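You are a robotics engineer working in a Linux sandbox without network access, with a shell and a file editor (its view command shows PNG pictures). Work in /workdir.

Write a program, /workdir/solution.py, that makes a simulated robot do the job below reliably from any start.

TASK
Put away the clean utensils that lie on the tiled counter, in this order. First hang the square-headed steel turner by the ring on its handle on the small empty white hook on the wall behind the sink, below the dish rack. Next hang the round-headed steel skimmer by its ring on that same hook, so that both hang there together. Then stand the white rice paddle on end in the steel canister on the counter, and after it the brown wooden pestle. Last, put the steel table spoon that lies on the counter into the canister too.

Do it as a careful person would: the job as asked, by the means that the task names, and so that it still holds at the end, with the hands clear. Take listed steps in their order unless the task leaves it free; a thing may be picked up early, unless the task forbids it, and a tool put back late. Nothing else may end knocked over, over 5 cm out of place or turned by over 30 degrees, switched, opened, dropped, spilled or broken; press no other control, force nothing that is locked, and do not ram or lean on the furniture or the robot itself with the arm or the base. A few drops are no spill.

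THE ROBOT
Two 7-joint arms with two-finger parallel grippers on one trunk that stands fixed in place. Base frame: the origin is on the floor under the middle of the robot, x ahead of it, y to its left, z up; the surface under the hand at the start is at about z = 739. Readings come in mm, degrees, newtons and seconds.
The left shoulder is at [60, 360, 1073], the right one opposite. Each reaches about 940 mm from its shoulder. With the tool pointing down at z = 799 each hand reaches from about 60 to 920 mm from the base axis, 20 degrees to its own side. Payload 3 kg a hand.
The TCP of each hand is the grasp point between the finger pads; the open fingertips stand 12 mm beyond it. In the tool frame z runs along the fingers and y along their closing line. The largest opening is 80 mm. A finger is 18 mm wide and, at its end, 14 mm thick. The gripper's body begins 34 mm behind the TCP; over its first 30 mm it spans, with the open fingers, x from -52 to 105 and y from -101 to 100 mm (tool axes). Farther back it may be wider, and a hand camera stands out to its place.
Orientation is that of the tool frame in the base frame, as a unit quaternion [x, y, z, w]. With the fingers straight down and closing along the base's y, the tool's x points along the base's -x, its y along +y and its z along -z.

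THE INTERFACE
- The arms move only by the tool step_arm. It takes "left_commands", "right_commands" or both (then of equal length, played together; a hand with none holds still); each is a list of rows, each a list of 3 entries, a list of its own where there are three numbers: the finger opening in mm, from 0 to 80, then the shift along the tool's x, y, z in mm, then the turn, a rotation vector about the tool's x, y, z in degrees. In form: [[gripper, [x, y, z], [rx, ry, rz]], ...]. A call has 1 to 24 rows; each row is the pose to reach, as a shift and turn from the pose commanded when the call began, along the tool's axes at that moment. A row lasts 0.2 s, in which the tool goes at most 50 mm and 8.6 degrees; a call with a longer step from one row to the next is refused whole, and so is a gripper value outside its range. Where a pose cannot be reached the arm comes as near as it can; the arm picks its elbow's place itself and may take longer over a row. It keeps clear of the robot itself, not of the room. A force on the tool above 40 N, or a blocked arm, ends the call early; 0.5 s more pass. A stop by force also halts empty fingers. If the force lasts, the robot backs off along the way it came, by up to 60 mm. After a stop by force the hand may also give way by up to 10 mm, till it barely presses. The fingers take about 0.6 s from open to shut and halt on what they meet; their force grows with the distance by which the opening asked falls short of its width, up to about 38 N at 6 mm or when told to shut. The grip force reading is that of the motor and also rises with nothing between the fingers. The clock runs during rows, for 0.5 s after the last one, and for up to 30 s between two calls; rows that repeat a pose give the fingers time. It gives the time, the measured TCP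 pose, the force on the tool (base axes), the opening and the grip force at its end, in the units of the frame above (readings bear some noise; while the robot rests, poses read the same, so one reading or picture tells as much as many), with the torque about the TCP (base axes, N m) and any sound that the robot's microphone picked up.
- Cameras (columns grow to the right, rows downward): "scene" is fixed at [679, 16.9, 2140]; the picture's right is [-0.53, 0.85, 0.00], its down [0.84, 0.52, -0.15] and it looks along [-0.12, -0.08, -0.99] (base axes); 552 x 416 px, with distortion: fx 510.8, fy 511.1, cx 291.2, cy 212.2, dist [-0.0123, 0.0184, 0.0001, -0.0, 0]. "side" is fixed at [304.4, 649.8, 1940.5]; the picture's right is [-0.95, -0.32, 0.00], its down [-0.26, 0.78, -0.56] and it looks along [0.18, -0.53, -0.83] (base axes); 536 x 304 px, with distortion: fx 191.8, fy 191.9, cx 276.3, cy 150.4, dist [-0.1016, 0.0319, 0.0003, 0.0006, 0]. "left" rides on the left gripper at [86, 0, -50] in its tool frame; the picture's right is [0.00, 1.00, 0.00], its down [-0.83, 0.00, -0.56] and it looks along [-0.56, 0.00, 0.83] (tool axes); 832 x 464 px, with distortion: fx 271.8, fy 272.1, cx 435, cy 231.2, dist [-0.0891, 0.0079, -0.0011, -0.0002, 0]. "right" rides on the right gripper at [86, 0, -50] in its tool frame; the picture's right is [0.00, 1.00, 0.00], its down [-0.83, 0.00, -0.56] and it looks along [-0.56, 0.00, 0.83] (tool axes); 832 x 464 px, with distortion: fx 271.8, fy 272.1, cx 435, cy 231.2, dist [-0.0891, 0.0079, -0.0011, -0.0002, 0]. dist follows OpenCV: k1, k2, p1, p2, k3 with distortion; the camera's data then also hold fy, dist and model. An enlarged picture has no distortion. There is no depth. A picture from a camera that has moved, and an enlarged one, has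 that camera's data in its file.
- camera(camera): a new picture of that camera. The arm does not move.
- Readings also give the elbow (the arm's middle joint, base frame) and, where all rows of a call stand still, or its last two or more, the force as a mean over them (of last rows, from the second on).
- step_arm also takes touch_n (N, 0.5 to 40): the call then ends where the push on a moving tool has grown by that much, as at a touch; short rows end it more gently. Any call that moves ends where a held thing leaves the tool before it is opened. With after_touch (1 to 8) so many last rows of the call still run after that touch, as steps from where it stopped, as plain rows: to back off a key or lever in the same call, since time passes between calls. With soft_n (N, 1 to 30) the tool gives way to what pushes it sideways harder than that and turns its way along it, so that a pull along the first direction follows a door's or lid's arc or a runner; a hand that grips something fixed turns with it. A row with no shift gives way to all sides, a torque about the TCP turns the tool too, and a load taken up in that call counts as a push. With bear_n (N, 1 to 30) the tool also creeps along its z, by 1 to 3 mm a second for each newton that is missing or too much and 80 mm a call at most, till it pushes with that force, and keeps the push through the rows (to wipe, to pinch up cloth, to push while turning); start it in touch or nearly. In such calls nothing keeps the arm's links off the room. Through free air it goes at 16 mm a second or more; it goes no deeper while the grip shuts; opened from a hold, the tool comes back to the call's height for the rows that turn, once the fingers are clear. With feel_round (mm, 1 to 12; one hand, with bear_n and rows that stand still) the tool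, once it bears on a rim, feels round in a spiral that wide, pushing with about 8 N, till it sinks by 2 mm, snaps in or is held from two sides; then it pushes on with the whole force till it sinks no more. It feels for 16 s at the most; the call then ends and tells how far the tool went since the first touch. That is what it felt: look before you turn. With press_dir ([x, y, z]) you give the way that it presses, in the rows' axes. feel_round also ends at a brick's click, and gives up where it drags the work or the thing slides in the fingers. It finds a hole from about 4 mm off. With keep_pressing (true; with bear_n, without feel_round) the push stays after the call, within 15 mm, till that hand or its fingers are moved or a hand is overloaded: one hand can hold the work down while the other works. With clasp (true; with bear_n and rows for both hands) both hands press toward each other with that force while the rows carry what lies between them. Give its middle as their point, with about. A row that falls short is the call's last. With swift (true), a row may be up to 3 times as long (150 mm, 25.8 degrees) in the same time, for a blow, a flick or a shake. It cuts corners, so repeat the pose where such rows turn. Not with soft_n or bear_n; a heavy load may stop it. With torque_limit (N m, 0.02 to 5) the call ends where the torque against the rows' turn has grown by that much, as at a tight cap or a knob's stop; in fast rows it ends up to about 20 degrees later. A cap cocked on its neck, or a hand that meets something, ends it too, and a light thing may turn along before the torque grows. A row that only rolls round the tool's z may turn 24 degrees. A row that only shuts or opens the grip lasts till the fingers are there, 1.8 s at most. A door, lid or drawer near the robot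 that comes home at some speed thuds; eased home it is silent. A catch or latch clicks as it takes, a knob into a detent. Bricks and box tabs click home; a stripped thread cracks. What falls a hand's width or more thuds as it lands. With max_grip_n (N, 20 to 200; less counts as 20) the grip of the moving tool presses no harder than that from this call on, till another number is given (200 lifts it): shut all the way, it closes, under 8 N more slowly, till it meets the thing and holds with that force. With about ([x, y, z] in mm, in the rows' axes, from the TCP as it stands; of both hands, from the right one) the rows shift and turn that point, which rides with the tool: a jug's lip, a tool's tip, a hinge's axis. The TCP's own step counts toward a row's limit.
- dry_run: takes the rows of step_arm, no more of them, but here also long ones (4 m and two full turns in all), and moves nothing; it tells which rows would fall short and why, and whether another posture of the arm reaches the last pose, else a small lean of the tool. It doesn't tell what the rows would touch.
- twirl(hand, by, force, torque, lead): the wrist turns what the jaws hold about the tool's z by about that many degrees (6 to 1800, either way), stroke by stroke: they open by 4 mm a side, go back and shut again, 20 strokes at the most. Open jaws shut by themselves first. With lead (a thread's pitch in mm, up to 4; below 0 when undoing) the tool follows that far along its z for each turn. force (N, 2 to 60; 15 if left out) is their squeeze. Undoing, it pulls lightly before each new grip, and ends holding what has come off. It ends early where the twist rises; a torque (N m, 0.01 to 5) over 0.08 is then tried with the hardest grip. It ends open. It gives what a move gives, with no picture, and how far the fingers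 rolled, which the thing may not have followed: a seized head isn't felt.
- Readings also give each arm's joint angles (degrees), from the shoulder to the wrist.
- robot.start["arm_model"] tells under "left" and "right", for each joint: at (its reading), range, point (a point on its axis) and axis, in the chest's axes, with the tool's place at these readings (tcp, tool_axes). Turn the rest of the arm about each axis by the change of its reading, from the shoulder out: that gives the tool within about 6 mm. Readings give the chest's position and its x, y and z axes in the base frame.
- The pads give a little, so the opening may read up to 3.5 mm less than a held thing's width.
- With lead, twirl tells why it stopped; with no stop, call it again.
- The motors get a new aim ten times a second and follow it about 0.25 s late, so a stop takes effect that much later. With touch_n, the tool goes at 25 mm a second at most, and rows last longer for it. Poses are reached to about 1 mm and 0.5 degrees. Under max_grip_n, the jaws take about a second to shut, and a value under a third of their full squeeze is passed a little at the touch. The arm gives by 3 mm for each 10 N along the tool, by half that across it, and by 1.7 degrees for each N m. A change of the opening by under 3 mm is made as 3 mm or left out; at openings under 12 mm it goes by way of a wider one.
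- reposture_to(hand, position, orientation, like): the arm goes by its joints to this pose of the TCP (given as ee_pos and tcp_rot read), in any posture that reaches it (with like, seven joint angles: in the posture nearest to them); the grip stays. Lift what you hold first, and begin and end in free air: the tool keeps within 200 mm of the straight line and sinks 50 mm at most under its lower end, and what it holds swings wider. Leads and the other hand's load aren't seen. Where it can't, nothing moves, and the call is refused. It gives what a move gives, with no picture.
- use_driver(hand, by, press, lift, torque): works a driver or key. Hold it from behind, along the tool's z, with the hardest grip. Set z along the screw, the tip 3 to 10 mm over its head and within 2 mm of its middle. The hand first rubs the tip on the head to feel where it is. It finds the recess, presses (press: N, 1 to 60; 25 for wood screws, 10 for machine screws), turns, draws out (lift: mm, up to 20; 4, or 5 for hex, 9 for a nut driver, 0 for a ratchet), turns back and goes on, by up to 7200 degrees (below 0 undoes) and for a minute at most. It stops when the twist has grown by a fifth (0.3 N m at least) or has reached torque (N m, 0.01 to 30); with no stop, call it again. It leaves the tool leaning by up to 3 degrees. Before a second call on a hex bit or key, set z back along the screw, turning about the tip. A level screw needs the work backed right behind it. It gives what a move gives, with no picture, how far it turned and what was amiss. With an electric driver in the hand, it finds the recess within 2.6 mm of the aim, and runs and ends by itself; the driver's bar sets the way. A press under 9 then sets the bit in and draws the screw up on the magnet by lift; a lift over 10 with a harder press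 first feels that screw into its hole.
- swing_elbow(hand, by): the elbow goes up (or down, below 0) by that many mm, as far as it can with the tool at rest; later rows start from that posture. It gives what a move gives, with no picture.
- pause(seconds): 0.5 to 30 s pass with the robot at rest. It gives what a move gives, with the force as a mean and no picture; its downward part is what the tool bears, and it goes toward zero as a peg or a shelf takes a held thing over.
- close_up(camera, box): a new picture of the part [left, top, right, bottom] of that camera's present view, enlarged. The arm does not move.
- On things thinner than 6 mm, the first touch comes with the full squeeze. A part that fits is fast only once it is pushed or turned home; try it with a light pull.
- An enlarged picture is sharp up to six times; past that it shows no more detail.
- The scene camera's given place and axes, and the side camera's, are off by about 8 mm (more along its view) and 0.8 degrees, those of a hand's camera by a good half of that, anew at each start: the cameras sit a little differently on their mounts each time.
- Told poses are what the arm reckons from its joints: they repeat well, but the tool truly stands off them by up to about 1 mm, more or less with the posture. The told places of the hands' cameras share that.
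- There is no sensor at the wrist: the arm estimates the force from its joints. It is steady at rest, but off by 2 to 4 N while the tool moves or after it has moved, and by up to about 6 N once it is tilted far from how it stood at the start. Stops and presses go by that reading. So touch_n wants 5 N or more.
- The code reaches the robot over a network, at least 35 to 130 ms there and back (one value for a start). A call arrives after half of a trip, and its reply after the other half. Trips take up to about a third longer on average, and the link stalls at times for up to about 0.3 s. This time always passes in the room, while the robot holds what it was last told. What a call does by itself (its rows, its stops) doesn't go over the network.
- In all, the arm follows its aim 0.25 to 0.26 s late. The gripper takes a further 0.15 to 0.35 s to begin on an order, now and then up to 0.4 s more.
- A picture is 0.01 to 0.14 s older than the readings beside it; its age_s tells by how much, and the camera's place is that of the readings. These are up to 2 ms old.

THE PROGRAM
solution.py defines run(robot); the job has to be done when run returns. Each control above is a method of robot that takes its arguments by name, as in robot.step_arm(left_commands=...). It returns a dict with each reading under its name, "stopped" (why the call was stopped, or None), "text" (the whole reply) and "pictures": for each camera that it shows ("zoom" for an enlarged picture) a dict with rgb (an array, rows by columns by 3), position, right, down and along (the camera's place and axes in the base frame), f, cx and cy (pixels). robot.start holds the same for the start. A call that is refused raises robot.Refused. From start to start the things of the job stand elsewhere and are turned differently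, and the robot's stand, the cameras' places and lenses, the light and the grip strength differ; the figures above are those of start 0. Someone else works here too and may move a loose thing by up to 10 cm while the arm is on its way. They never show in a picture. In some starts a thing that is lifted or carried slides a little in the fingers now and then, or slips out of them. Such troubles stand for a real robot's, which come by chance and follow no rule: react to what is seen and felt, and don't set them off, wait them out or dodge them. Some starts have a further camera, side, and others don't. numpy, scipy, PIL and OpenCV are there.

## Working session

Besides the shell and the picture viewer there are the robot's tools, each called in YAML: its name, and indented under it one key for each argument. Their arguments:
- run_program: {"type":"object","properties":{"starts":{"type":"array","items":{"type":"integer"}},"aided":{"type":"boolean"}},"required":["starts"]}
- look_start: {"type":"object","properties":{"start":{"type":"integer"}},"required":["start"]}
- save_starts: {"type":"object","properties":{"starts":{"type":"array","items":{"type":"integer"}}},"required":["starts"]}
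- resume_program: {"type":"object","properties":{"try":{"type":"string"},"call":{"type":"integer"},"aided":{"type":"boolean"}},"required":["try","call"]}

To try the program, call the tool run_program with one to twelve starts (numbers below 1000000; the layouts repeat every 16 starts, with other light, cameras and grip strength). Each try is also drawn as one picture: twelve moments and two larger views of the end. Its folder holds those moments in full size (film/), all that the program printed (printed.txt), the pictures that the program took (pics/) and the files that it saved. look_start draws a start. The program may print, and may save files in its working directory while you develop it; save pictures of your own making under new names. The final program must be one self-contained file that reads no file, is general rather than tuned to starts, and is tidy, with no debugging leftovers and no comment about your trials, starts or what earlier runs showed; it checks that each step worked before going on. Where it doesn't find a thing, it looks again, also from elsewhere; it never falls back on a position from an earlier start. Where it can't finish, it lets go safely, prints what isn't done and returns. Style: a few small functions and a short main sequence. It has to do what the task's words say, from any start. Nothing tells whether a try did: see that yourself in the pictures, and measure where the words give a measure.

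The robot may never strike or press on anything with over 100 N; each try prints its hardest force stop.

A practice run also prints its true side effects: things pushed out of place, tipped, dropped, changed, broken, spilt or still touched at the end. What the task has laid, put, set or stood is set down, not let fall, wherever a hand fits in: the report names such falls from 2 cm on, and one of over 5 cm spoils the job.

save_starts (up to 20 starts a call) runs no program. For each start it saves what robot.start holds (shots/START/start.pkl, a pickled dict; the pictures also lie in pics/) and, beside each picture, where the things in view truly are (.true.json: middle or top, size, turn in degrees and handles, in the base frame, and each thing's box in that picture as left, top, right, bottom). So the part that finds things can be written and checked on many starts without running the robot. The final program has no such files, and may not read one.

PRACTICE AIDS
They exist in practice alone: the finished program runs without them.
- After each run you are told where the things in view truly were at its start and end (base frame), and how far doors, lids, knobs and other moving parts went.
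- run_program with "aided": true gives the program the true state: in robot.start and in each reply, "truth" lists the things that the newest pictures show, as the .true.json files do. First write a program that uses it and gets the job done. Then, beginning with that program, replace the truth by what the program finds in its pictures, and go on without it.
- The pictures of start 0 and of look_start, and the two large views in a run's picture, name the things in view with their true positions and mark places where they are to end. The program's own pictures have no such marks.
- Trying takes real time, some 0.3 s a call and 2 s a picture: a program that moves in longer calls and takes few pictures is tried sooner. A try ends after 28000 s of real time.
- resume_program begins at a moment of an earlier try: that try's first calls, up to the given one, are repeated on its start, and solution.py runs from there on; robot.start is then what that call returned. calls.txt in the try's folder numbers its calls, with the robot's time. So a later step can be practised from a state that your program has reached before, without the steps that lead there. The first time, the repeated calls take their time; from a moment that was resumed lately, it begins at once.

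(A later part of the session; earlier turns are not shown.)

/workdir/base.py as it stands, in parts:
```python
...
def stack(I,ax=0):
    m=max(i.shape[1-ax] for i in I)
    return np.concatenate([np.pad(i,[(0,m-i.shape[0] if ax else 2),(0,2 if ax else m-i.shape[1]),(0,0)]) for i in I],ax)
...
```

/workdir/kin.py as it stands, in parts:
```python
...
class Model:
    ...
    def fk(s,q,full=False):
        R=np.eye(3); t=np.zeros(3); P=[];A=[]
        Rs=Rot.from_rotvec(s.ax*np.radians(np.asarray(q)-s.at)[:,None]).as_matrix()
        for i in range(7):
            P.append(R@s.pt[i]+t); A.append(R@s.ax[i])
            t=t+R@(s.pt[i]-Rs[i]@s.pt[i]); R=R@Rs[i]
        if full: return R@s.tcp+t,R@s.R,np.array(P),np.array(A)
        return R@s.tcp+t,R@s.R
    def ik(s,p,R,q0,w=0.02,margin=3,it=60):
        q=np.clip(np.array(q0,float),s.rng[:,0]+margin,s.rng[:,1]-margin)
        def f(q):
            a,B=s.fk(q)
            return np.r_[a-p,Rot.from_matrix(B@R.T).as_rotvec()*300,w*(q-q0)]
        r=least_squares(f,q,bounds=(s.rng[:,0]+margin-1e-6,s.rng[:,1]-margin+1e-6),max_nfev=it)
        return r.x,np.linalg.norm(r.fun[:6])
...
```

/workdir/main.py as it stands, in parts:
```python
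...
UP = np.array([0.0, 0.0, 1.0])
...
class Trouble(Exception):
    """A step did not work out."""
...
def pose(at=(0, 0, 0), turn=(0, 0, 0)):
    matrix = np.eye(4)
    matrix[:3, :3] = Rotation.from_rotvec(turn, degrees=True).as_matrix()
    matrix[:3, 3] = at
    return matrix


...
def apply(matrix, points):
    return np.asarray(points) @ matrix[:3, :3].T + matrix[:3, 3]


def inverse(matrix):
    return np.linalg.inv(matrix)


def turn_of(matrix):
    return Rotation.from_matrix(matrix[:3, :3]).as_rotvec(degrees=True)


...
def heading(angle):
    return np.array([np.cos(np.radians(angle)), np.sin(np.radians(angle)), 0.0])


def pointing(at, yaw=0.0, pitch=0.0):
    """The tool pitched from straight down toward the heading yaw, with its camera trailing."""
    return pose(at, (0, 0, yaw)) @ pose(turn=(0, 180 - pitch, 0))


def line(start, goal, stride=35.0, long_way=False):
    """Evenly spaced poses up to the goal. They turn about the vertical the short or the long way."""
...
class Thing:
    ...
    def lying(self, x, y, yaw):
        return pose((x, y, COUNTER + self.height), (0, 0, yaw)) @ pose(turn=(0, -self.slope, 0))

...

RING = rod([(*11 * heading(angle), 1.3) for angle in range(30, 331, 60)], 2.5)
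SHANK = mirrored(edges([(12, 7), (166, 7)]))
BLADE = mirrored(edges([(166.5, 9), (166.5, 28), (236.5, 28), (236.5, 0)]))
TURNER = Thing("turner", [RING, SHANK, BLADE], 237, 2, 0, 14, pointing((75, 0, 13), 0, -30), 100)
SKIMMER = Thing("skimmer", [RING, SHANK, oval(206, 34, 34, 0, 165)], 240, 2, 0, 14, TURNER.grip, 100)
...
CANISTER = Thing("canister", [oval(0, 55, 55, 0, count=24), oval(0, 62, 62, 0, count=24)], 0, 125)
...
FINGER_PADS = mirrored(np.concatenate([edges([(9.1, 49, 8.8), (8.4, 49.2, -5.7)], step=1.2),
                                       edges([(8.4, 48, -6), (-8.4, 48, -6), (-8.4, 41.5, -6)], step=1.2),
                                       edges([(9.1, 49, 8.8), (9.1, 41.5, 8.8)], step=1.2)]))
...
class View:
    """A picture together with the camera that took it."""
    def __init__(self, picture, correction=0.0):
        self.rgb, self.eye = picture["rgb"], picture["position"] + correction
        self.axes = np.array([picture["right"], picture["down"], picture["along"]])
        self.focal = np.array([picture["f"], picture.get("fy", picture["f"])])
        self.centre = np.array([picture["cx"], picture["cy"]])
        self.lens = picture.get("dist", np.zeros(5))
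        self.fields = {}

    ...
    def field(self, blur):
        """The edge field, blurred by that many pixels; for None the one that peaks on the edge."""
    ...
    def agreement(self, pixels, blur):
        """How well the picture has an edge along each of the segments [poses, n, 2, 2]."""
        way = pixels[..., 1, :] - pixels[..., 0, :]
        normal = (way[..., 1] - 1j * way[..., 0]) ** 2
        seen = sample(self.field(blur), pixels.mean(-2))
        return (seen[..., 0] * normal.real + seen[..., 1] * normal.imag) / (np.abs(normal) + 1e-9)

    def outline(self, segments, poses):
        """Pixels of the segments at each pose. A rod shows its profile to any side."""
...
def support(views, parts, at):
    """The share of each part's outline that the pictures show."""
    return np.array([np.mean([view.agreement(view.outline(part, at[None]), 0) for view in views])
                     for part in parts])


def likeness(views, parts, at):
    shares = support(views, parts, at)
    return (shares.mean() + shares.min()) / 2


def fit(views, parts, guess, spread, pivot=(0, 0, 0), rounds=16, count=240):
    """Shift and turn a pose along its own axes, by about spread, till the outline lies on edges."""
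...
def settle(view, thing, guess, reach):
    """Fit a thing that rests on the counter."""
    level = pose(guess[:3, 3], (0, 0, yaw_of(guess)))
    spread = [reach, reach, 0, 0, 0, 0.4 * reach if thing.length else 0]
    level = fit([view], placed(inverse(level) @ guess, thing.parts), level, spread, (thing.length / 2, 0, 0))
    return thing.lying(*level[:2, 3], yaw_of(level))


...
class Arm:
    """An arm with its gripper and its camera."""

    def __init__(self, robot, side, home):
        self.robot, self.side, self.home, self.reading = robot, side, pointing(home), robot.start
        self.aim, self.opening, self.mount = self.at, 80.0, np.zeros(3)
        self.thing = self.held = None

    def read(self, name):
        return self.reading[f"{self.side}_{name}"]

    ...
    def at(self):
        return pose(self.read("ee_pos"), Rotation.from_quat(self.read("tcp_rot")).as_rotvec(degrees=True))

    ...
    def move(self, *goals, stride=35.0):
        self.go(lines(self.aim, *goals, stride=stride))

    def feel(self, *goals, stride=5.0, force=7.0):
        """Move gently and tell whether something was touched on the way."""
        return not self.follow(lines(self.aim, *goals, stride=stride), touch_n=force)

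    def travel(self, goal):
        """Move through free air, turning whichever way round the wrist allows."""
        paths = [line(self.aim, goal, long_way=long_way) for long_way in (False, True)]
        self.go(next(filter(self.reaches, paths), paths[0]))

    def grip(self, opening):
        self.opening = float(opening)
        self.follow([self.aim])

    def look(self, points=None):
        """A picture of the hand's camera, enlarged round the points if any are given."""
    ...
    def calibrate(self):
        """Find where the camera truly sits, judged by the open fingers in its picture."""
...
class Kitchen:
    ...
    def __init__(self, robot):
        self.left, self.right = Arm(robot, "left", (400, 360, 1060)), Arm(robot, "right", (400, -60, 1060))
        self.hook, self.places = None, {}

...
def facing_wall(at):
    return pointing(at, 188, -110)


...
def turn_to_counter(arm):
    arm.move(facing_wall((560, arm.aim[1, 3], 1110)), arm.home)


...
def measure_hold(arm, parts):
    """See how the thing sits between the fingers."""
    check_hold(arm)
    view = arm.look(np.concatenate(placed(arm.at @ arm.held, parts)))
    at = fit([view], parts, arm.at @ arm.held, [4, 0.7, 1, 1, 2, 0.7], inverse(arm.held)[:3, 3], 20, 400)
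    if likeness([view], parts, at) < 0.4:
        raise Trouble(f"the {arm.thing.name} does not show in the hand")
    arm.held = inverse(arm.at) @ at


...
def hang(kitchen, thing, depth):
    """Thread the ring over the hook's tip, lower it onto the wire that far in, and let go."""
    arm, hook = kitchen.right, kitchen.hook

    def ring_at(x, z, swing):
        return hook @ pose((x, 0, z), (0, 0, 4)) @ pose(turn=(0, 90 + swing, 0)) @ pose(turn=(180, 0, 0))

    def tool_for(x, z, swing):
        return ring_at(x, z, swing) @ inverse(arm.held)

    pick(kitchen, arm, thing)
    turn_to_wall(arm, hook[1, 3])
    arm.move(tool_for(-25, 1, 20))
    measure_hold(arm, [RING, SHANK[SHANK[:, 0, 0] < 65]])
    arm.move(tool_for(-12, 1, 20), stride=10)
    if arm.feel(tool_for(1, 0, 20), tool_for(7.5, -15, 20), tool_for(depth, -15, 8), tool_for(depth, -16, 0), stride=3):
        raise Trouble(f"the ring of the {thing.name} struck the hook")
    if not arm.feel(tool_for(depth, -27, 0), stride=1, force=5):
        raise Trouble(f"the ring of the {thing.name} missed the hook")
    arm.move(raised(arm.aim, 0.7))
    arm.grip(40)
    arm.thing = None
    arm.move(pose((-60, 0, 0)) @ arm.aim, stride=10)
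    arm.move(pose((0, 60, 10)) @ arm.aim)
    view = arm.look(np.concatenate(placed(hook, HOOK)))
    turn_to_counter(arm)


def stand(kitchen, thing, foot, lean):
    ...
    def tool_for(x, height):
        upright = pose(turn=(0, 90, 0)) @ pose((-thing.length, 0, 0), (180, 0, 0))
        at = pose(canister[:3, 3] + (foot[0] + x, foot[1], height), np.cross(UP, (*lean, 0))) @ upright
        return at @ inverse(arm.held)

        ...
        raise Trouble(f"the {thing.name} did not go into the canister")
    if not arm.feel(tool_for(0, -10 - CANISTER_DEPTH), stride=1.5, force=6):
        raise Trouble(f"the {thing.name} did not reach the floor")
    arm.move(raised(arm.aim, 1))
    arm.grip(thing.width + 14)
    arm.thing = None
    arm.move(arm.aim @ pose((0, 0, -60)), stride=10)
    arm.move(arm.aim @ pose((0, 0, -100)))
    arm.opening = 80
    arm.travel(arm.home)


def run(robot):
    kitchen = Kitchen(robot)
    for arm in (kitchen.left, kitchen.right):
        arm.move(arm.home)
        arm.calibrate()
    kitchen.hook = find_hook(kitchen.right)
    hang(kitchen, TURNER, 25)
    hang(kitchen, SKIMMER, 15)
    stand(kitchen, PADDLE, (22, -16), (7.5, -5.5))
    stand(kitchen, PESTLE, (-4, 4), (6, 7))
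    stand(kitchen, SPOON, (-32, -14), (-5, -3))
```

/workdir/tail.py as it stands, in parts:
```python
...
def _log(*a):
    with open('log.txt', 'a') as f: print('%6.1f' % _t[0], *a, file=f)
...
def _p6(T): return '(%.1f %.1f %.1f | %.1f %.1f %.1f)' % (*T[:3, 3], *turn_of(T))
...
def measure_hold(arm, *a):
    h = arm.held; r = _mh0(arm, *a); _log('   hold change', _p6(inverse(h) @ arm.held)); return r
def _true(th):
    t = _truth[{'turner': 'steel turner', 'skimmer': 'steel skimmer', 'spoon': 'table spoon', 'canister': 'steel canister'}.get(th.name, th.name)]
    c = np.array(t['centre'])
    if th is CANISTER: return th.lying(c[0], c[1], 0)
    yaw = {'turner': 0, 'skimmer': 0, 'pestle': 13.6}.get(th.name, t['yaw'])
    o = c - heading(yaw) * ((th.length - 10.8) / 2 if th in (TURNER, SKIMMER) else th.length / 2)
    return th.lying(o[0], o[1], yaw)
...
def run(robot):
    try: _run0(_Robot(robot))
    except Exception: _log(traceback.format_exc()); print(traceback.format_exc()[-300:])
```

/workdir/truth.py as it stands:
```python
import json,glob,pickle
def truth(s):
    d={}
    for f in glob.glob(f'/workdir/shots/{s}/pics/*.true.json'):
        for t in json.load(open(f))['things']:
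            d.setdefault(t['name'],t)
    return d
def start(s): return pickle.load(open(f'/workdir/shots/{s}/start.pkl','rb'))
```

View /workdir/v/m.png

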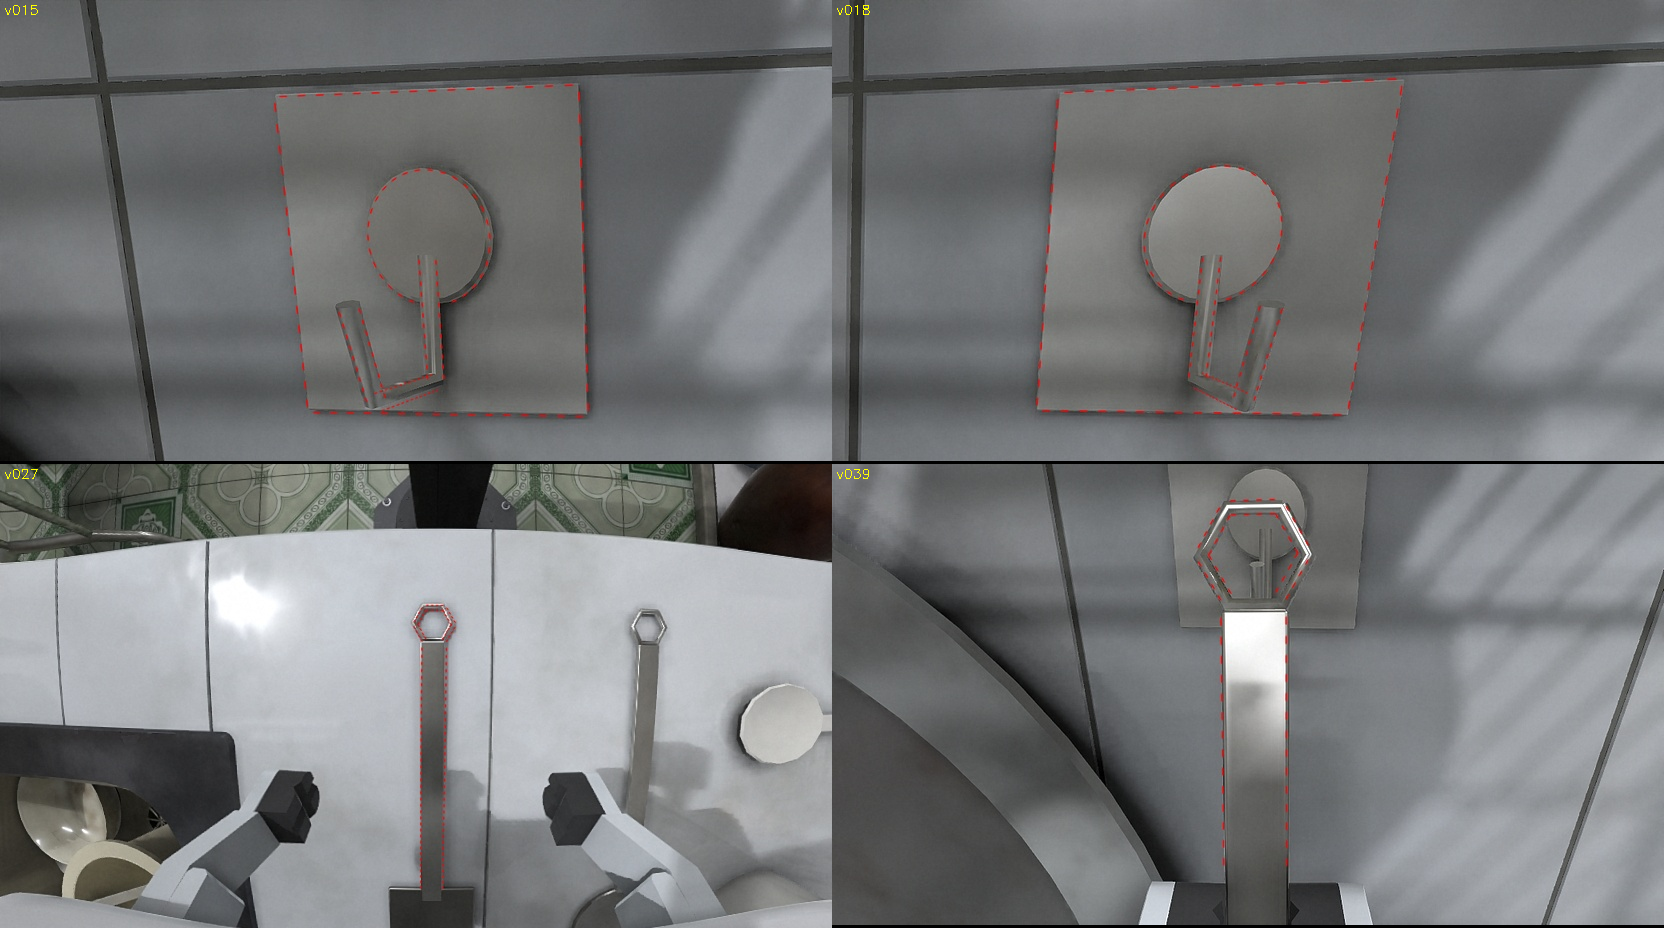

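```bash
cd /workdir && cat > dev.py <<'E'
import pickle,json,glob,sys,time
from main import *
from truth import truth,start
np.set_printoptions(precision=2,suppress=True,linewidth=200)
def load(n): return pickle.load(open(n if n.endswith('.pkl') else n+'.pkl','rb'))
def tool(p,h):
    s=p['state']; T=np.eye(4); T[:3,3]=s[h+'_ee_pos']; T[:3,:3]=Rotation.from_quat(s[h+'_tcp_rot']).as_matrix(); return T
def lv(n):
    d=load(n); v=View.__new__(View); v.__dict__=d['view']; v.fields={}; v.d=d; return v
def draw(v,parts,at,im=None,k=1,col=(0,0,255)):
    if im is None: im=cv2.resize(v.rgb[:,:,::-1],None,fx=k,fy=k,interpolation=cv2.INTER_CUBIC)
    for a,b in (v.outline(np.concatenate(parts),at[None])[0]+.5)*k-.5:
        if np.abs([a,b]).max()<1e4: cv2.line(im,tuple(((a*.75+b*.25)*16).astype(int)),tuple(((b*.75+a*.25)*16).astype(int)),col,1,cv2.LINE_AA,4)
    return im
def p6(T): return '(%.1f %.1f %.1f | %.1f %.1f %.1f)' % (*T[:3, 3], *turn_of(T))
def true_pose(tr,th):
    if isinstance(tr,int): tr=truth(tr%16)
    t=tr[{'turner':'steel turner','skimmer':'steel skimmer','spoon':'table spoon','canister':'steel canister'}.get(th.name,th.name)]
    c=np.array(t['centre'])
    if th is CANISTER: return th.lying(c[0],c[1],0)
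    yaw={'turner':0,'skimmer':0,'pestle':13.6}.get(th.name,t['yaw'])
    o=c-heading(yaw)*((th.length-10.8)/2 if th in(TURNER,SKIMMER) else th.length/2)
    return th.lying(o[0],o[1],yaw)
E
python3 - <<'E'
from dev import *
R='runs/010_start28/'
v=lv(R+'v002'); 
v=lv(R+'v004'); T=v.d['at']
ims=[]
for depth in (0,-8,8,-16,16):
    f=fit([v],[FINGER_PADS],pose(depth*v.axes[2])@T,[4,4,4,0,0,0],count=400); print(depth,-(inverse(T)@f)[:3,3],likeness([v],[FINGER_PADS],f))
    ims.append((likeness([v],[FINGER_PADS],f),draw(v,[FINGER_PADS],f,k=4)))
im=max(ims,key=lambda a:a[0])[1]
a=np.hstack([im[1180:1600,950:1350],im[1180:1600,2080:2480]])
v=lv(R+'v039'); T=v.d['at']; at=T@v.d['held']; parts=[RING,SHANK[SHANK[:,0,0]<65]]
print('eye in tool',apply(inverse(T),v.eye))
f=fit([v],parts,at,[4,.7,1,1,2,.7],(75,0,13),20,400); print(p6(inverse(at)@f),support([v],parts,f))
b=draw(v,parts,f,k=4)[100:720,1400:2000]
c=cv2.resize(v.rgb[:,:,::-1],None,fx=4,fy=4,interpolation=cv2.INTER_CUBIC)[100:720,1400:2000]
from base import stack
cv2.imwrite('v/m.png',stack([a,np.hstack([b,c])]))
from kin import Model
M=Model(start(0)['arm_model']['right'])
for name,T in (('home',pointing((400,-60,1060))),('grasp',pointing((573,100,754),0,-30)),('via',facing_wall((560,-450,1110))),('h404',pointing((850,-404,1115),184,-100)),('h404n',pointing((700,-404,1115),184,-100)),('h504',pointing((850,-504,1115),184,-120))):
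  for q0 in ([-50,35,60,130,30 if name in('home','grasp') else 140,60,10],[-70,50,75,130,30 if name in('home','grasp') else 140,60,10]):
    q,e=M.ik(T[:3,3],T[:3,:3],q0); print(name,q.round(),round(e,1),M.fk(q,True)[2][3].round())
E
```

```text
0 [-12.5    1.74   1.56] 0.9084778797884678
-8 [-12.5    1.74   1.55] 0.9092377973837223
8 [-0.49 -6.41 -5.23] 0.4466849082225787
-16 [ -4.47 -12.14  12.39] 0.3039144576969741
16 [  6.97   4.23 -18.45] 0.3854250198326224
eye in tool [ 75.97   2.78 -47.06]
(-3.1 0.2 -3.3 | 2.4 -0.3 0.4) [0.86 0.95]
home [-19. -28.  56. 136.  26.  63.  21.] 0.0 [ -21. -259. 1373.]
home [-81.  26. 127. 136. -24.  62.  60.] 0.0 [ 141. -445. 1378.]
grasp [ 21.  72.  29.  56. -10.  81.  41.] 0.0 [ 346. -206. 1102.]
grasp [ 17.  74.  37.  55. -18.  82.  44.] 0.0 [ 352. -216. 1094.]
via [-55. -15.  37. 160. 158.  84.  21.] 0.0 [  92. -319. 1395.]
via [-65. -17.  47. 160. 160.  86.  24.] 0.0 [  98. -300. 1392.]
h404 [-58.  50.  66.  97. 161.  37. -28.] 0.1 [ 264. -542. 1252.]
h404 [-58.  50.  66.  97. 161.  37. -28.] 0.1 [ 264. -542. 1251.]
h404n [-90.  50.  88. 130. 161.  45. -36.] 4.7 [ 140. -605. 1273.]
h404n [-90.  50.  88. 130. 161.  45. -36.] 4.7 [ 140. -606. 1273.]
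h504 [-52.  46.  47.  96. 146.  65.  -5.] 0.0 [ 271. -533. 1252.]
h504 [-60.  55.  59.  95. 139.  59. -12.] 0.0 [ 262. -569. 1221.]
```

View /workdir/v/m.png

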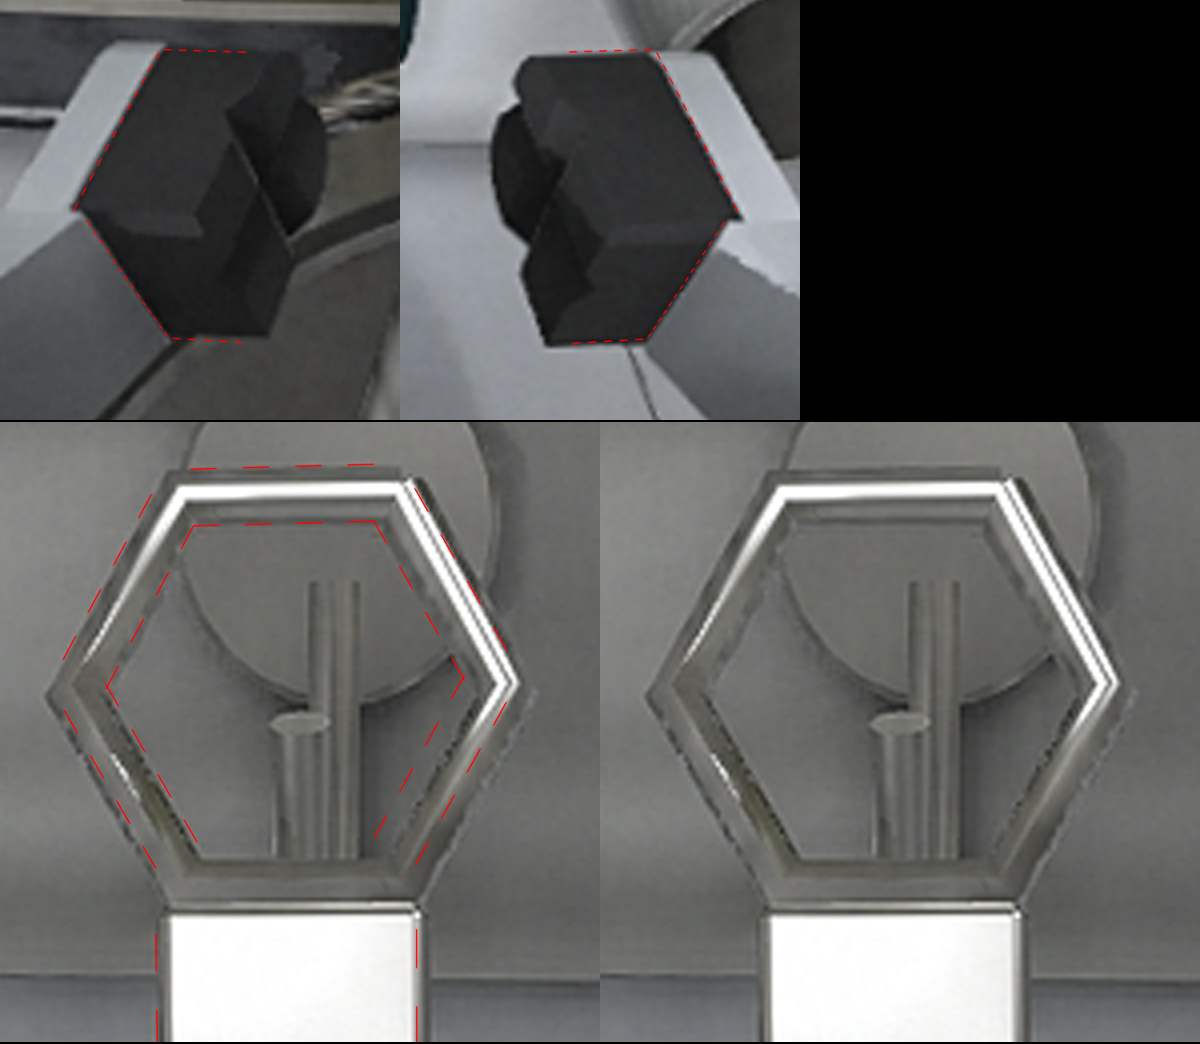

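```bash
cd /workdir && cat > t4.py <<'E'
from dev import *
from kin import Model,least_squares,Rot
M=Model(start(0)['arm_model']['right']); S=np.array([60,-360,1073.])
def swing(q):
    P=M.fk(q,True)[2]; w=P[4]-S; w/=np.linalg.norm(w); e=P[3]-S; up=UP-w*w[2]; up/=np.linalg.norm(up); out=np.cross(w,up)
    return np.degrees(np.arctan2(e@out,e@up))
def ik(T,psi,q0):
    def f(q):
        a,B=M.fk(q); return np.r_[a-T[:3,3],Rot.from_matrix(B@T[:3,:3].T).as_rotvec()*300,3*(swing(q)-psi)]
    r=least_squares(f,np.array(q0,float)); return r.x,np.linalg.norm(r.fun)
if __name__=='__main__':
  for psi in (30,45,60):
    print('swing',psi)
    for name,T in (('home',pointing((400,-60,1060))),('grasp',pointing((573,100,754),0,-30)),('grasp2',pointing((423,-80,754),0,-30)),('via',facing_wall((560,-450,1110))),('via404',facing_wall((560,-404,1110))),
      *[(f'h{x},{y},{p}',pointing((x,y,1120),188,-90-p)) for x in (700,910) for y in (-404,-504) for p in (-10,30)]):
        q,e=ik(T,psi,[-50,45,60,130,20 if name[:2] in('ho','gr') else 130,60,10]); print('  ',name,q.round(),round(e,1),M.fk(q,True)[2][3].round())
E
python3 t4.py
```

```text
swing 30
   home [-74.  31. 121. 136. -29.  65.  64.] 0.0 [ 163. -463. 1365.]
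   grasp [ 20.  73.  31.  56. -12.  81.  42.] 0.0 [ 348. -208. 1101.]
   grasp2 [-14.  45.  44. 124. -20.  51.  45.] 0.0 [ 332. -367. 1254.]
   via [-131.   31.  108.  156.  143.   66.   -6.] 0.0 [  25. -519. 1356.]
   via404 [-128.   32.  111.  159.  150.   68.  -11.] 0.0 [  34. -519. 1357.]
   h700,-404,-10 [-90.  28.  88. 120. 169.  18. -19.] 0.0 [ 144. -510. 1351.]
   h700,-404,30 [-78.  32.  70. 133. 150.  77. -12.] 0.0 [ 177. -531. 1325.]
   h700,-504,-10 [-93.  28.  85. 117. 142.  16.   5.] 0.0 [ 134. -520. 1348.]
   h700,-504,30 [-83.  33.  66. 128. 140.  74.  -3.] 0.0 [ 158. -552. 1318.]
   h910,-404,-10 [-28.  48.  41.  61. 148.  -0.   3.] 0.0 [ 330. -440. 1238.]
   h910,-404,30 [-35.  50.  40.  83. 150.  60.  -5.] 0.0 [ 323. -479. 1226.]
   h910,-504,-10 [-33.  48.  41.  66. 108.   5.  41.] 0.0 [ 319. -466. 1241.]
   h910,-504,30 [-40.  53.  39.  77. 141.  58.   4.] 0.0 [ 315. -507. 1214.]
swing 45
   home [-63.  44. 114. 134. -41.  72.  74.] 0.0 [ 215. -498. 1325.]
   grasp [ 14.  78.  46.  55. -27.  83.  47.] 0.0 [ 358. -226. 1084.]
   grasp2 [-26.  57.  55. 122. -38.  58.  56.] 0.0 [ 350. -425. 1207.]
   via [-124.   45.  101.  155.  140.   58.  -16.] 0.0 [   6. -583. 1306.]
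   via404 [-120.   46.  102.  157.  147.   60.  -22.] 0.0 [  22. -586. 1306.]
   h700,-404,-10 [-90.  43.  90. 120. 183.  17. -46.] 0.0 [ 143. -574. 1305.]
   h700,-404,30 [-84.  46.  77. 132. 143.  70. -22.] 0.0 [ 166. -592. 1277.]
   h700,-504,-10 [-93.  42.  88. 113. 156.   9. -21.] 0.0 [ 130. -579. 1305.]
   h700,-504,30 [-90.  47.  75. 127. 133.  65. -12.] 0.0 [ 138. -607. 1272.]
   h910,-404,-10 [-39.  59.  54.  58. 201.  -2. -66.] 0.0 [ 333. -492. 1194.]
   h910,-404,30 [-44.  59.  56.  81. 141.  55. -12.] 0.0 [ 319. -515. 1197.]
   h910,-504,-10 [-27.  68.  25.  27. 228. -25. -75.] 0.0 [ 361. -476. 1121.]
   h910,-504,30 [-49.  60.  54.  76. 132.  52.  -2.] 0.0 [ 308. -539. 1187.]
swing 60
   home [-55.  57. 112. 133. -52.  82.  81.] 0.0 [ 263. -520. 1272.]
   grasp [  9.  84.  59.  54. -41.  87.  52.] 0.0 [ 363. -239. 1063.]
   grasp2 [-34.  69.  64. 121. -51.  67.  65.] 0.0 [ 358. -470. 1150.]
   via [-121.   60.   97.  153.  138.   48.  -27.] 0.0 [  -8. -632. 1240.]
   via404 [-117.   60.   97.  156.  144.   52.  -34.] 0.0 [  13. -637. 1239.]
   h700,-404,-10 [-90.  58.  91. 121. 196.  20. -73.] 0.0 [ 143. -626. 1243.]
   h700,-404,30 [-87.  61.  82. 130. 138.  61. -31.] 0.0 [ 158. -637. 1216.]
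   h700,-504,-10 [-93.  58.  88. 111. 185.   7. -63.] 0.0 [ 126. -632. 1240.]
   h700,-504,30 [-94.  61.  81. 125. 128.  56. -19.] 0.0 [ 123. -648. 1213.]
   h910,-404,-10 [-29.  65.  66.  40. 134. -16. -11.] 22.0 [ 360. -440. 1174.]
   h910,-404,30 [-49.  69.  68.  80. 133.  48. -19.] 0.0 [ 317. -542. 1160.]
   h910,-504,-10 [-44.  62.  72.  61.  95. -10.  28.] 0.0 [ 325. -506. 1196.]
   h910,-504,30 [-54.  70.  67.  75. 123.  45.  -7.] 0.0 [ 303. -562. 1154.]
```

```bash
cd /workdir && cat > t5.py <<'E'
from dev import *
import main
R='runs/010_start28/'
v=lv(R+'v039'); T=v.d['at']; at=T@v.d['held']; parts=[RING,SHANK[SHANK[:,0,0]<65]]
F=dict(sat=v.field(0).copy(),peak=v.field(None).copy())
for name,f in (('peak',F['peak']),('sat',F['sat']),('mix',F['sat']+.1*F['peak']),('mix.25',F['sat']+.25*F['peak'])):
    v.fields[None]=f
    for i in range(5):
        g=fit([v],parts,at,[4,.7,1,1,2,.7],(75,0,13),20,400)
        print(name,p6(inverse(at)@g),support([v],parts,g),np.array([v.agreement(v.outline(p,g[None]),None).mean() for p in parts]))
    if name=='mix': b=draw(v,parts,g,k=4)[100:720,1400:2000]
s=np.hypot(*np.moveaxis(F['sat'],-1,0)); c=cv2.resize(np.dstack([s*255]*3).astype(np.uint8),None,fx=4,fy=4)[100:720,1400:2000]
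v=lv(R+'v027'); g=settle(v,TURNER,true_pose(28,TURNER),4); print(p6(g))
d=draw(v,TURNER.parts,g,k=8); d=draw(v,TURNER.parts,true_pose(28,TURNER),im=d,k=8,col=(0,255,0))[1000:1620,3200:3700]
cv2.imwrite('v/m.png',np.hstack([b,c,d]))
E
python3 t5.py
```

```text
peak (-3.1 0.2 -3.3 | 2.4 -0.3 0.4) [0.86 0.95] [2.04 2.53]
peak (-3.1 0.2 -3.3 | 2.4 -0.3 0.4) [0.86 0.95] [2.04 2.53]
peak (-3.1 0.2 -3.3 | 2.4 -0.3 0.4) [0.86 0.95] [2.04 2.53]
peak (-3.1 0.2 -3.3 | 2.4 -0.3 0.4) [0.86 0.95] [2.04 2.53]
peak (-3.1 0.2 -3.3 | 2.4 -0.3 0.4) [0.86 0.95] [2.03 2.53]
sat (-3.0 0.3 -3.2 | 1.2 -1.4 0.2) [0.86 0.95] [0.86 0.95]
sat (-3.0 0.3 -3.2 | 1.3 -1.4 0.2) [0.86 0.95] [0.86 0.95]
sat (-3.0 0.3 -3.2 | 1.3 -1.3 0.2) [0.86 0.95] [0.86 0.95]
sat (-3.0 0.3 -3.2 | 1.3 -1.3 0.2) [0.86 0.95] [0.86 0.95]
sat (-3.0 0.3 -3.1 | 1.2 -1.4 0.2) [0.86 0.95] [0.86 0.95]
mix (-3.1 0.2 -3.4 | 1.6 -1.0 0.3) [0.86 0.95] [1.06 1.2 ]
mix (-3.1 0.2 -3.4 | 1.6 -1.0 0.3) [0.86 0.95] [1.06 1.2 ]
mix (-3.1 0.2 -3.4 | 1.6 -1.0 0.3) [0.86 0.95] [1.06 1.2 ]
mix (-3.1 0.2 -3.4 | 1.6 -1.0 0.3) [0.86 0.95] [1.06 1.2 ]
mix (-3.1 0.2 -3.4 | 1.6 -1.0 0.3) [0.86 0.95] [1.06 1.2 ]
mix.25 (-3.1 0.2 -3.4 | 1.9 -0.6 0.3) [0.86 0.95] [1.37 1.58]
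mix.25 (-3.1 0.2 -3.4 | 1.8 -0.6 0.3) [0.86 0.95] [1.37 1.58]
mix.25 (-3.1 0.2 -3.4 | 1.9 -0.6 0.3) [0.86 0.95] [1.37 1.58]
mix.25 (-3.1 0.2 -3.4 | 1.9 -0.6 0.3) [0.86 0.95] [1.37 1.58]
mix.25 (-3.1 0.2 -3.4 | 1.9 -0.6 0.3) [0.86 0.95] [1.37 1.58]
(401.7 -29.1 741.0 | 0.0 0.0 -0.7)
```

View /workdir/v/m.png

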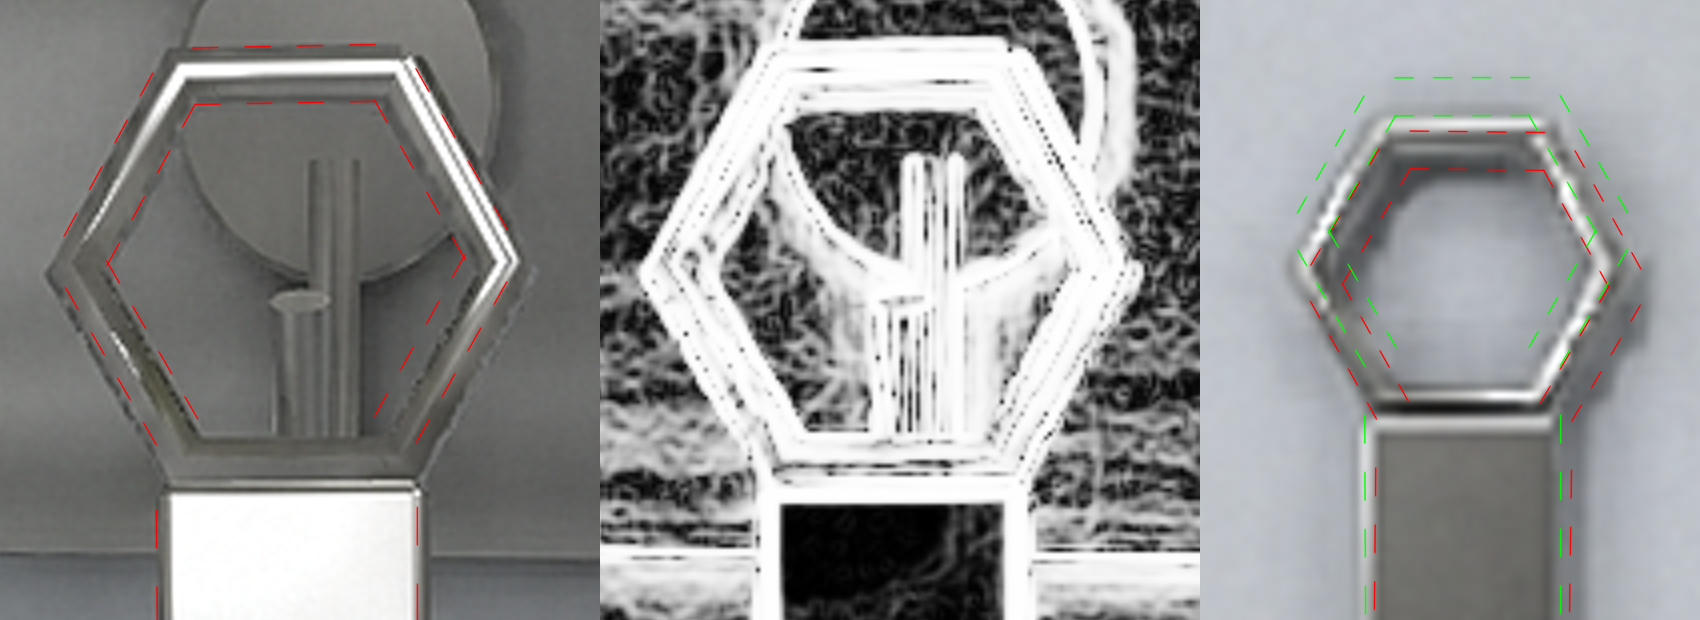

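```bash
cd /workdir && cat > t5.py <<'E'
from dev import *
R='runs/010_start28/'
v=lv(R+'v039'); T=v.d['at']; at=T@v.d['held']; parts=[RING,SHANK[SHANK[:,0,0]<65]]
I=[]
for z in (-4,-3,-2,-1,0,1,2,3):
    G=[fit([v],parts,at@pose((-3,0,z)),[2,.7,0,0,0,.7],(75,0,13),20,400) for i in range(3)]
    sc=lambda g:np.array([v.agreement(v.outline(p,g[None]),None).mean() for p in parts])
    g=max(G,key=lambda g:sc(g).sum())
    print(z,p6(inverse(at)@g),support([v],parts,g),sc(g))
    if z in(-1,0,1): I.append(draw(v,parts,g,k=4)[100:720,1400:2000])
cv2.imwrite('v/m.png',np.hstack(I))
E
python3 t5.py
```

```text
-4 (-3.3 0.2 -4.0 | 0.0 -0.0 0.3) [0.84 0.92] [1.92 2.45]
-3 (-2.8 0.3 -3.0 | -0.0 -0.0 0.3) [0.84 0.94] [1.98 2.5 ]
-2 (-2.3 0.3 -2.0 | -0.0 -0.0 0.2) [0.78 0.91] [1.88 2.38]
-1 (-1.9 0.3 -1.0 | -0.0 -0.0 0.5) [0.74 0.95] [1.72 2.43]
0 (-1.5 0.8 -0.0 | -0.0 -0.0 0.2) [0.74 0.91] [1.73 2.21]
1 (-1.2 0.7 1.0 | 0.0 -0.0 0.3) [0.72 0.92] [1.57 2.34]
2 (-0.5 0.8 2.0 | -0.0 -0.0 0.2) [0.71 0.84] [1.6  2.13]
3 (0.0 1.0 3.0 | -0.0 -0.0 -0.1) [0.66 0.76] [1.56 1.82]
```

View /workdir/v/m.png

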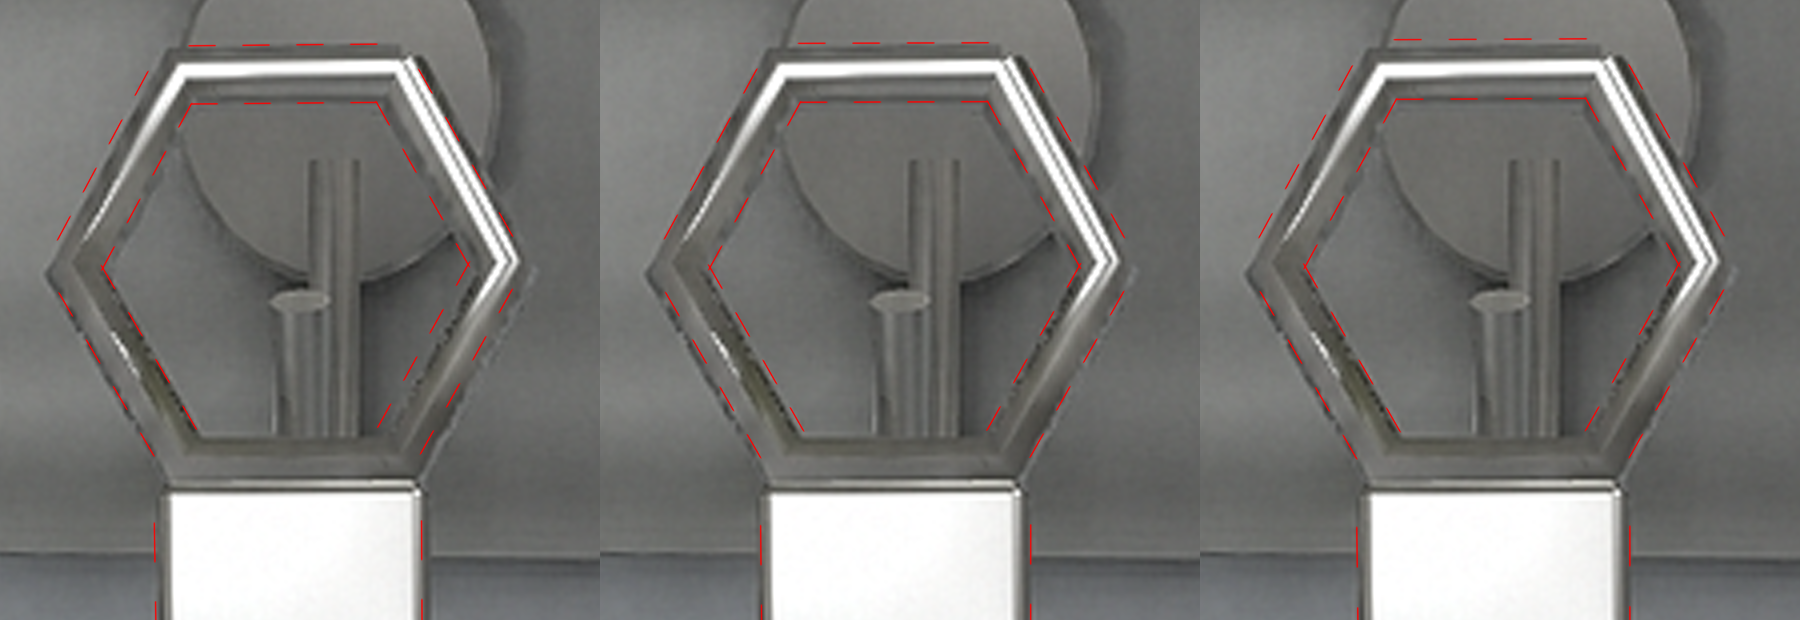

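```bash
cd /workdir && python3 - <<'E'
from t4 import *
a=np.array([27,-16,13,137,4,58,38]); b,e=ik(pointing((400,-60,1060)),40,[-63,44,114,134,-41,72,74]); print(b.round())
for t in np.linspace(0,1,7):
    q=a+t*(b-a); p,R,P,A=M.fk(q,True); print(q.round(),p.round(),R[:,2],P[4].round())
for y in (-404,-504):
  for x in (700,850):
    for p in (5,10,35):
        print(x,y,p,*[ik(pointing((x,y,1120),180+yaw,-90-p),40,[-50,45,60,130,130,60,10])[0][4:6].round() for yaw in (8,12,16)])
for al in (30,35):
  for g in ((573,50),(523,150),(600,200)): print(al,g,ik(pointing((*g,754),0,-al),30,[10,70,40,60,-20,80,40]))
E
python3 - <<'E'
s=open('/workdir/main.py').read()
s=s.replace('''    def grip(self, opening):''','''    def return_home(self):
        """Go back with an open hand, and into the usual posture."""
        self.opening = 80.0
        self.travel(self.home)
        if np.abs(np.subtract(self.read("joint angles"), self.posture)).max() > 25:
            self.reading = self.robot.reposture_to(hand=self.side, position=self.home[:3, 3].tolist(),
                                                   orientation=[0, 1, 0, 0], like=self.posture)
            self.aim = self.at

    def grip(self, opening):''')
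s=s.replace('''    def __init__(self, robot, side, home):
        self.robot, self.side, self.home, self.reading = robot, side, pointing(home), robot.start
''','''    def __init__(self, robot, side, home, posture):
        self.robot, self.side, self.home, self.posture = robot, side, pointing(home), posture
        self.reading = robot.start
''')
s=s.replace('''        self.left, self.right = Arm(robot, "left", (400, 360, 1060)), Arm(robot, "right", (400, -60, 1060))
''','''        self.left = Arm(robot, "left", (400, 360, 1060), [0, -37, 0, 155, 0, 62, 0])
        self.right = Arm(robot, "right", (400, -60, 1060), [-66, 40, 116, 135, -37, 70, 71])
''')
s=s.replace('''        arm.move(arm.home)
        arm.calibrate()''','''        arm.return_home()
        arm.calibrate()''')
s=s.replace('''    arm.opening = 80
    arm.travel(arm.home)''','''    arm.return_home()''')
s=s.replace('''facing_wall((560, arm.aim[1, 3], 1110)), arm.home)''','''facing_wall((560, arm.aim[1, 3], 1110)))
    arm.return_home()''')
s=s.replace('[4, 0.7, 1, 1, 2, 0.7]','[4, 0.7, 0, 0, 0, 0.7]').replace('*11 * heading(angle), 1.3)','*11 * heading(angle), 1.1)')
s=s.replace('pointing((75, 0, 13), 0, -30)','pointing((75, 0, 13), 0, -34)').replace('pose((x, 0, z), (0, 0, 4))','pose((x, 0, z), (0, 0, 10))')
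a=s.index('    arm.move(tool_for(-25, 1, 20))'); b=s.index('        raise Trouble(f"the ring of the {thing.name} missed')
s=s[:a]+'''    arm.move(tool_for(-25, 4, 26))
    measure_hold(arm, [RING, SHANK[SHANK[:, 0, 0] < 65]])
    arm.move(tool_for(-12, 4, 26), stride=10)
    if arm.feel(tool_for(0, 2, 26), tool_for(5, -10, 26), tool_for(9, -15, 18), tool_for(depth, -15, 4), stride=3):
        raise Trouble(f"the ring of the {thing.name} struck the hook")
    if not arm.feel(tool_for(depth, -27, 4), stride=1, force=5):
'''+s[b:]
s=s.replace('return pointing(at, 188, -110)','return pointing(at, 190, -110)')
open('/workdir/main.py','w').write(s)
t=open('/workdir/tail.py').read()
t=t.replace('''_log('   hold change', _p6(inverse(h) @ arm.held)); return r''','''_log('   hold change', _p6(inverse(h) @ arm.held), _cmp(arm)); return r
_N = {'turner': 'steel turner', 'skimmer': 'steel skimmer', 'spoon': 'table spoon', 'canister': 'steel canister'}
def _cmp(arm):
    th = arm.thing; t = _truth.get(_N.get(th.name, th.name))
    if not t: return ''
    at = arm.at @ arm.held
    return 'true centre off by %s' % (apply(inverse(at), t['centre']) - ((th.length - 10.8) / 2 if th in (TURNER, SKIMMER) else th.length / 2, 0, 0)).round(1), 'tilt', t['tilt'], 'mine %.1f' % np.degrees(np.arcsin(-at[2, 0]))''')
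t=t.replace("except Exception: _log(traceback.format_exc()); print(traceback.format_exc()[-300:])","except Exception as e: _log(traceback.format_exc()); print(repr(e))")
open('/workdir/tail.py','w').write(t)
E
cat > aid.py <<'E'
def find(kitchen, arm, thing):
    arm.return_home(); arm.look(); return _true(thing)
E
cat main.py tail.py aid.py > solution.py
```

```text
[-66.  39. 116. 135. -38.  70.  71.]
[ 27. -16.  13. 137.   4.  58.  38.] [ 406.  -64. 1064.] [ 0.01  0.01 -1.  ] [ 334. -118. 1270.]
[ 11.  -7.  30. 137.  -3.  60.  43.] [400. -76. 988.] [-0.07 -0.2  -0.98] [ 351.  -93. 1207.]
[ -4.   2.  47. 136. -10.  62.  49.] [383. -84. 933.] [-0.16 -0.31 -0.94] [ 361.  -81. 1157.]
[-20.  12.  64. 136. -17.  64.  54.] [365. -80. 908.] [-0.21 -0.34 -0.92] [ 366.  -77. 1133.]
[-35.  21.  81. 136. -24.  66.  60.] [358. -65. 920.] [-0.22 -0.28 -0.93] [ 369.  -81. 1144.]
[-51.  30.  99. 135. -31.  68.  65.] [371. -52. 972.] [-0.16 -0.16 -0.97] [ 373. -100. 1192.]
[-66.  39. 116. 135. -38.  70.  71.] [ 400.  -60. 1060.] [ 0. -0. -1.] [ 371. -143. 1267.]
700 -404 5 [161.  37.] [154.  35.] [146.  34.]
700 -404 10 [157.  44.] [151.  42.] [144.  41.]
700 -404 35 [142.  79.] [138.  77.] [134.  76.]
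850 -404 5 [158.  28.] [149.  26.] [140.  26.]
850 -404 10 [155.  35.] [147.  34.] [139.  33.]
850 -404 35 [143.  69.] [139.  68.] [135.  67.]
700 -504 5 [144.  33.] [136.  33.] [128.  33.]
700 -504 10 [142.  40.] [135.  40.] [128.  40.]
700 -504 35 [134.  75.] [129.  74.] [125.  74.]
850 -504 5 [140.  25.] [131.  25.] [121.  26.]
850 -504 10 [140.  32.] [132.  32.] [124.  33.]
850 -504 35 [136.  66.] [131.  66.] [127.  65.]
30 (573, 50) (array([ 12.41,  66.07,  32.69,  70.  , -13.75,  75.46,  40.75]), np.float64(2.1593287358091669e-10))
30 (523, 150) (array([ 24.23,  70.69,  31.55,  60.09, -10.28,  76.82,  46.56]), np.float64(3.708771739627436e-13))
30 (600, 200) (array([35.77, 84.35, 19.35, 26.77,  0.2 , 87.08, 41.73]), np.float64(48.12168539374421))
35 (573, 50) (array([ 14.22,  69.7 ,  31.75,  62.44, -10.63,  82.72,  38.92]), np.float64(4.6011574538780076e-12))
35 (523, 150) (array([26.22, 75.17, 30.7 , 50.86, -6.87, 84.58, 44.7 ]), np.float64(2.3858624902326125e-12))
35 (600, 200) (array([34.16, 84.8 , 22.39, 26.78,  0.2 , 89.62, 41.81]), np.float64(59.651211566138265))
```

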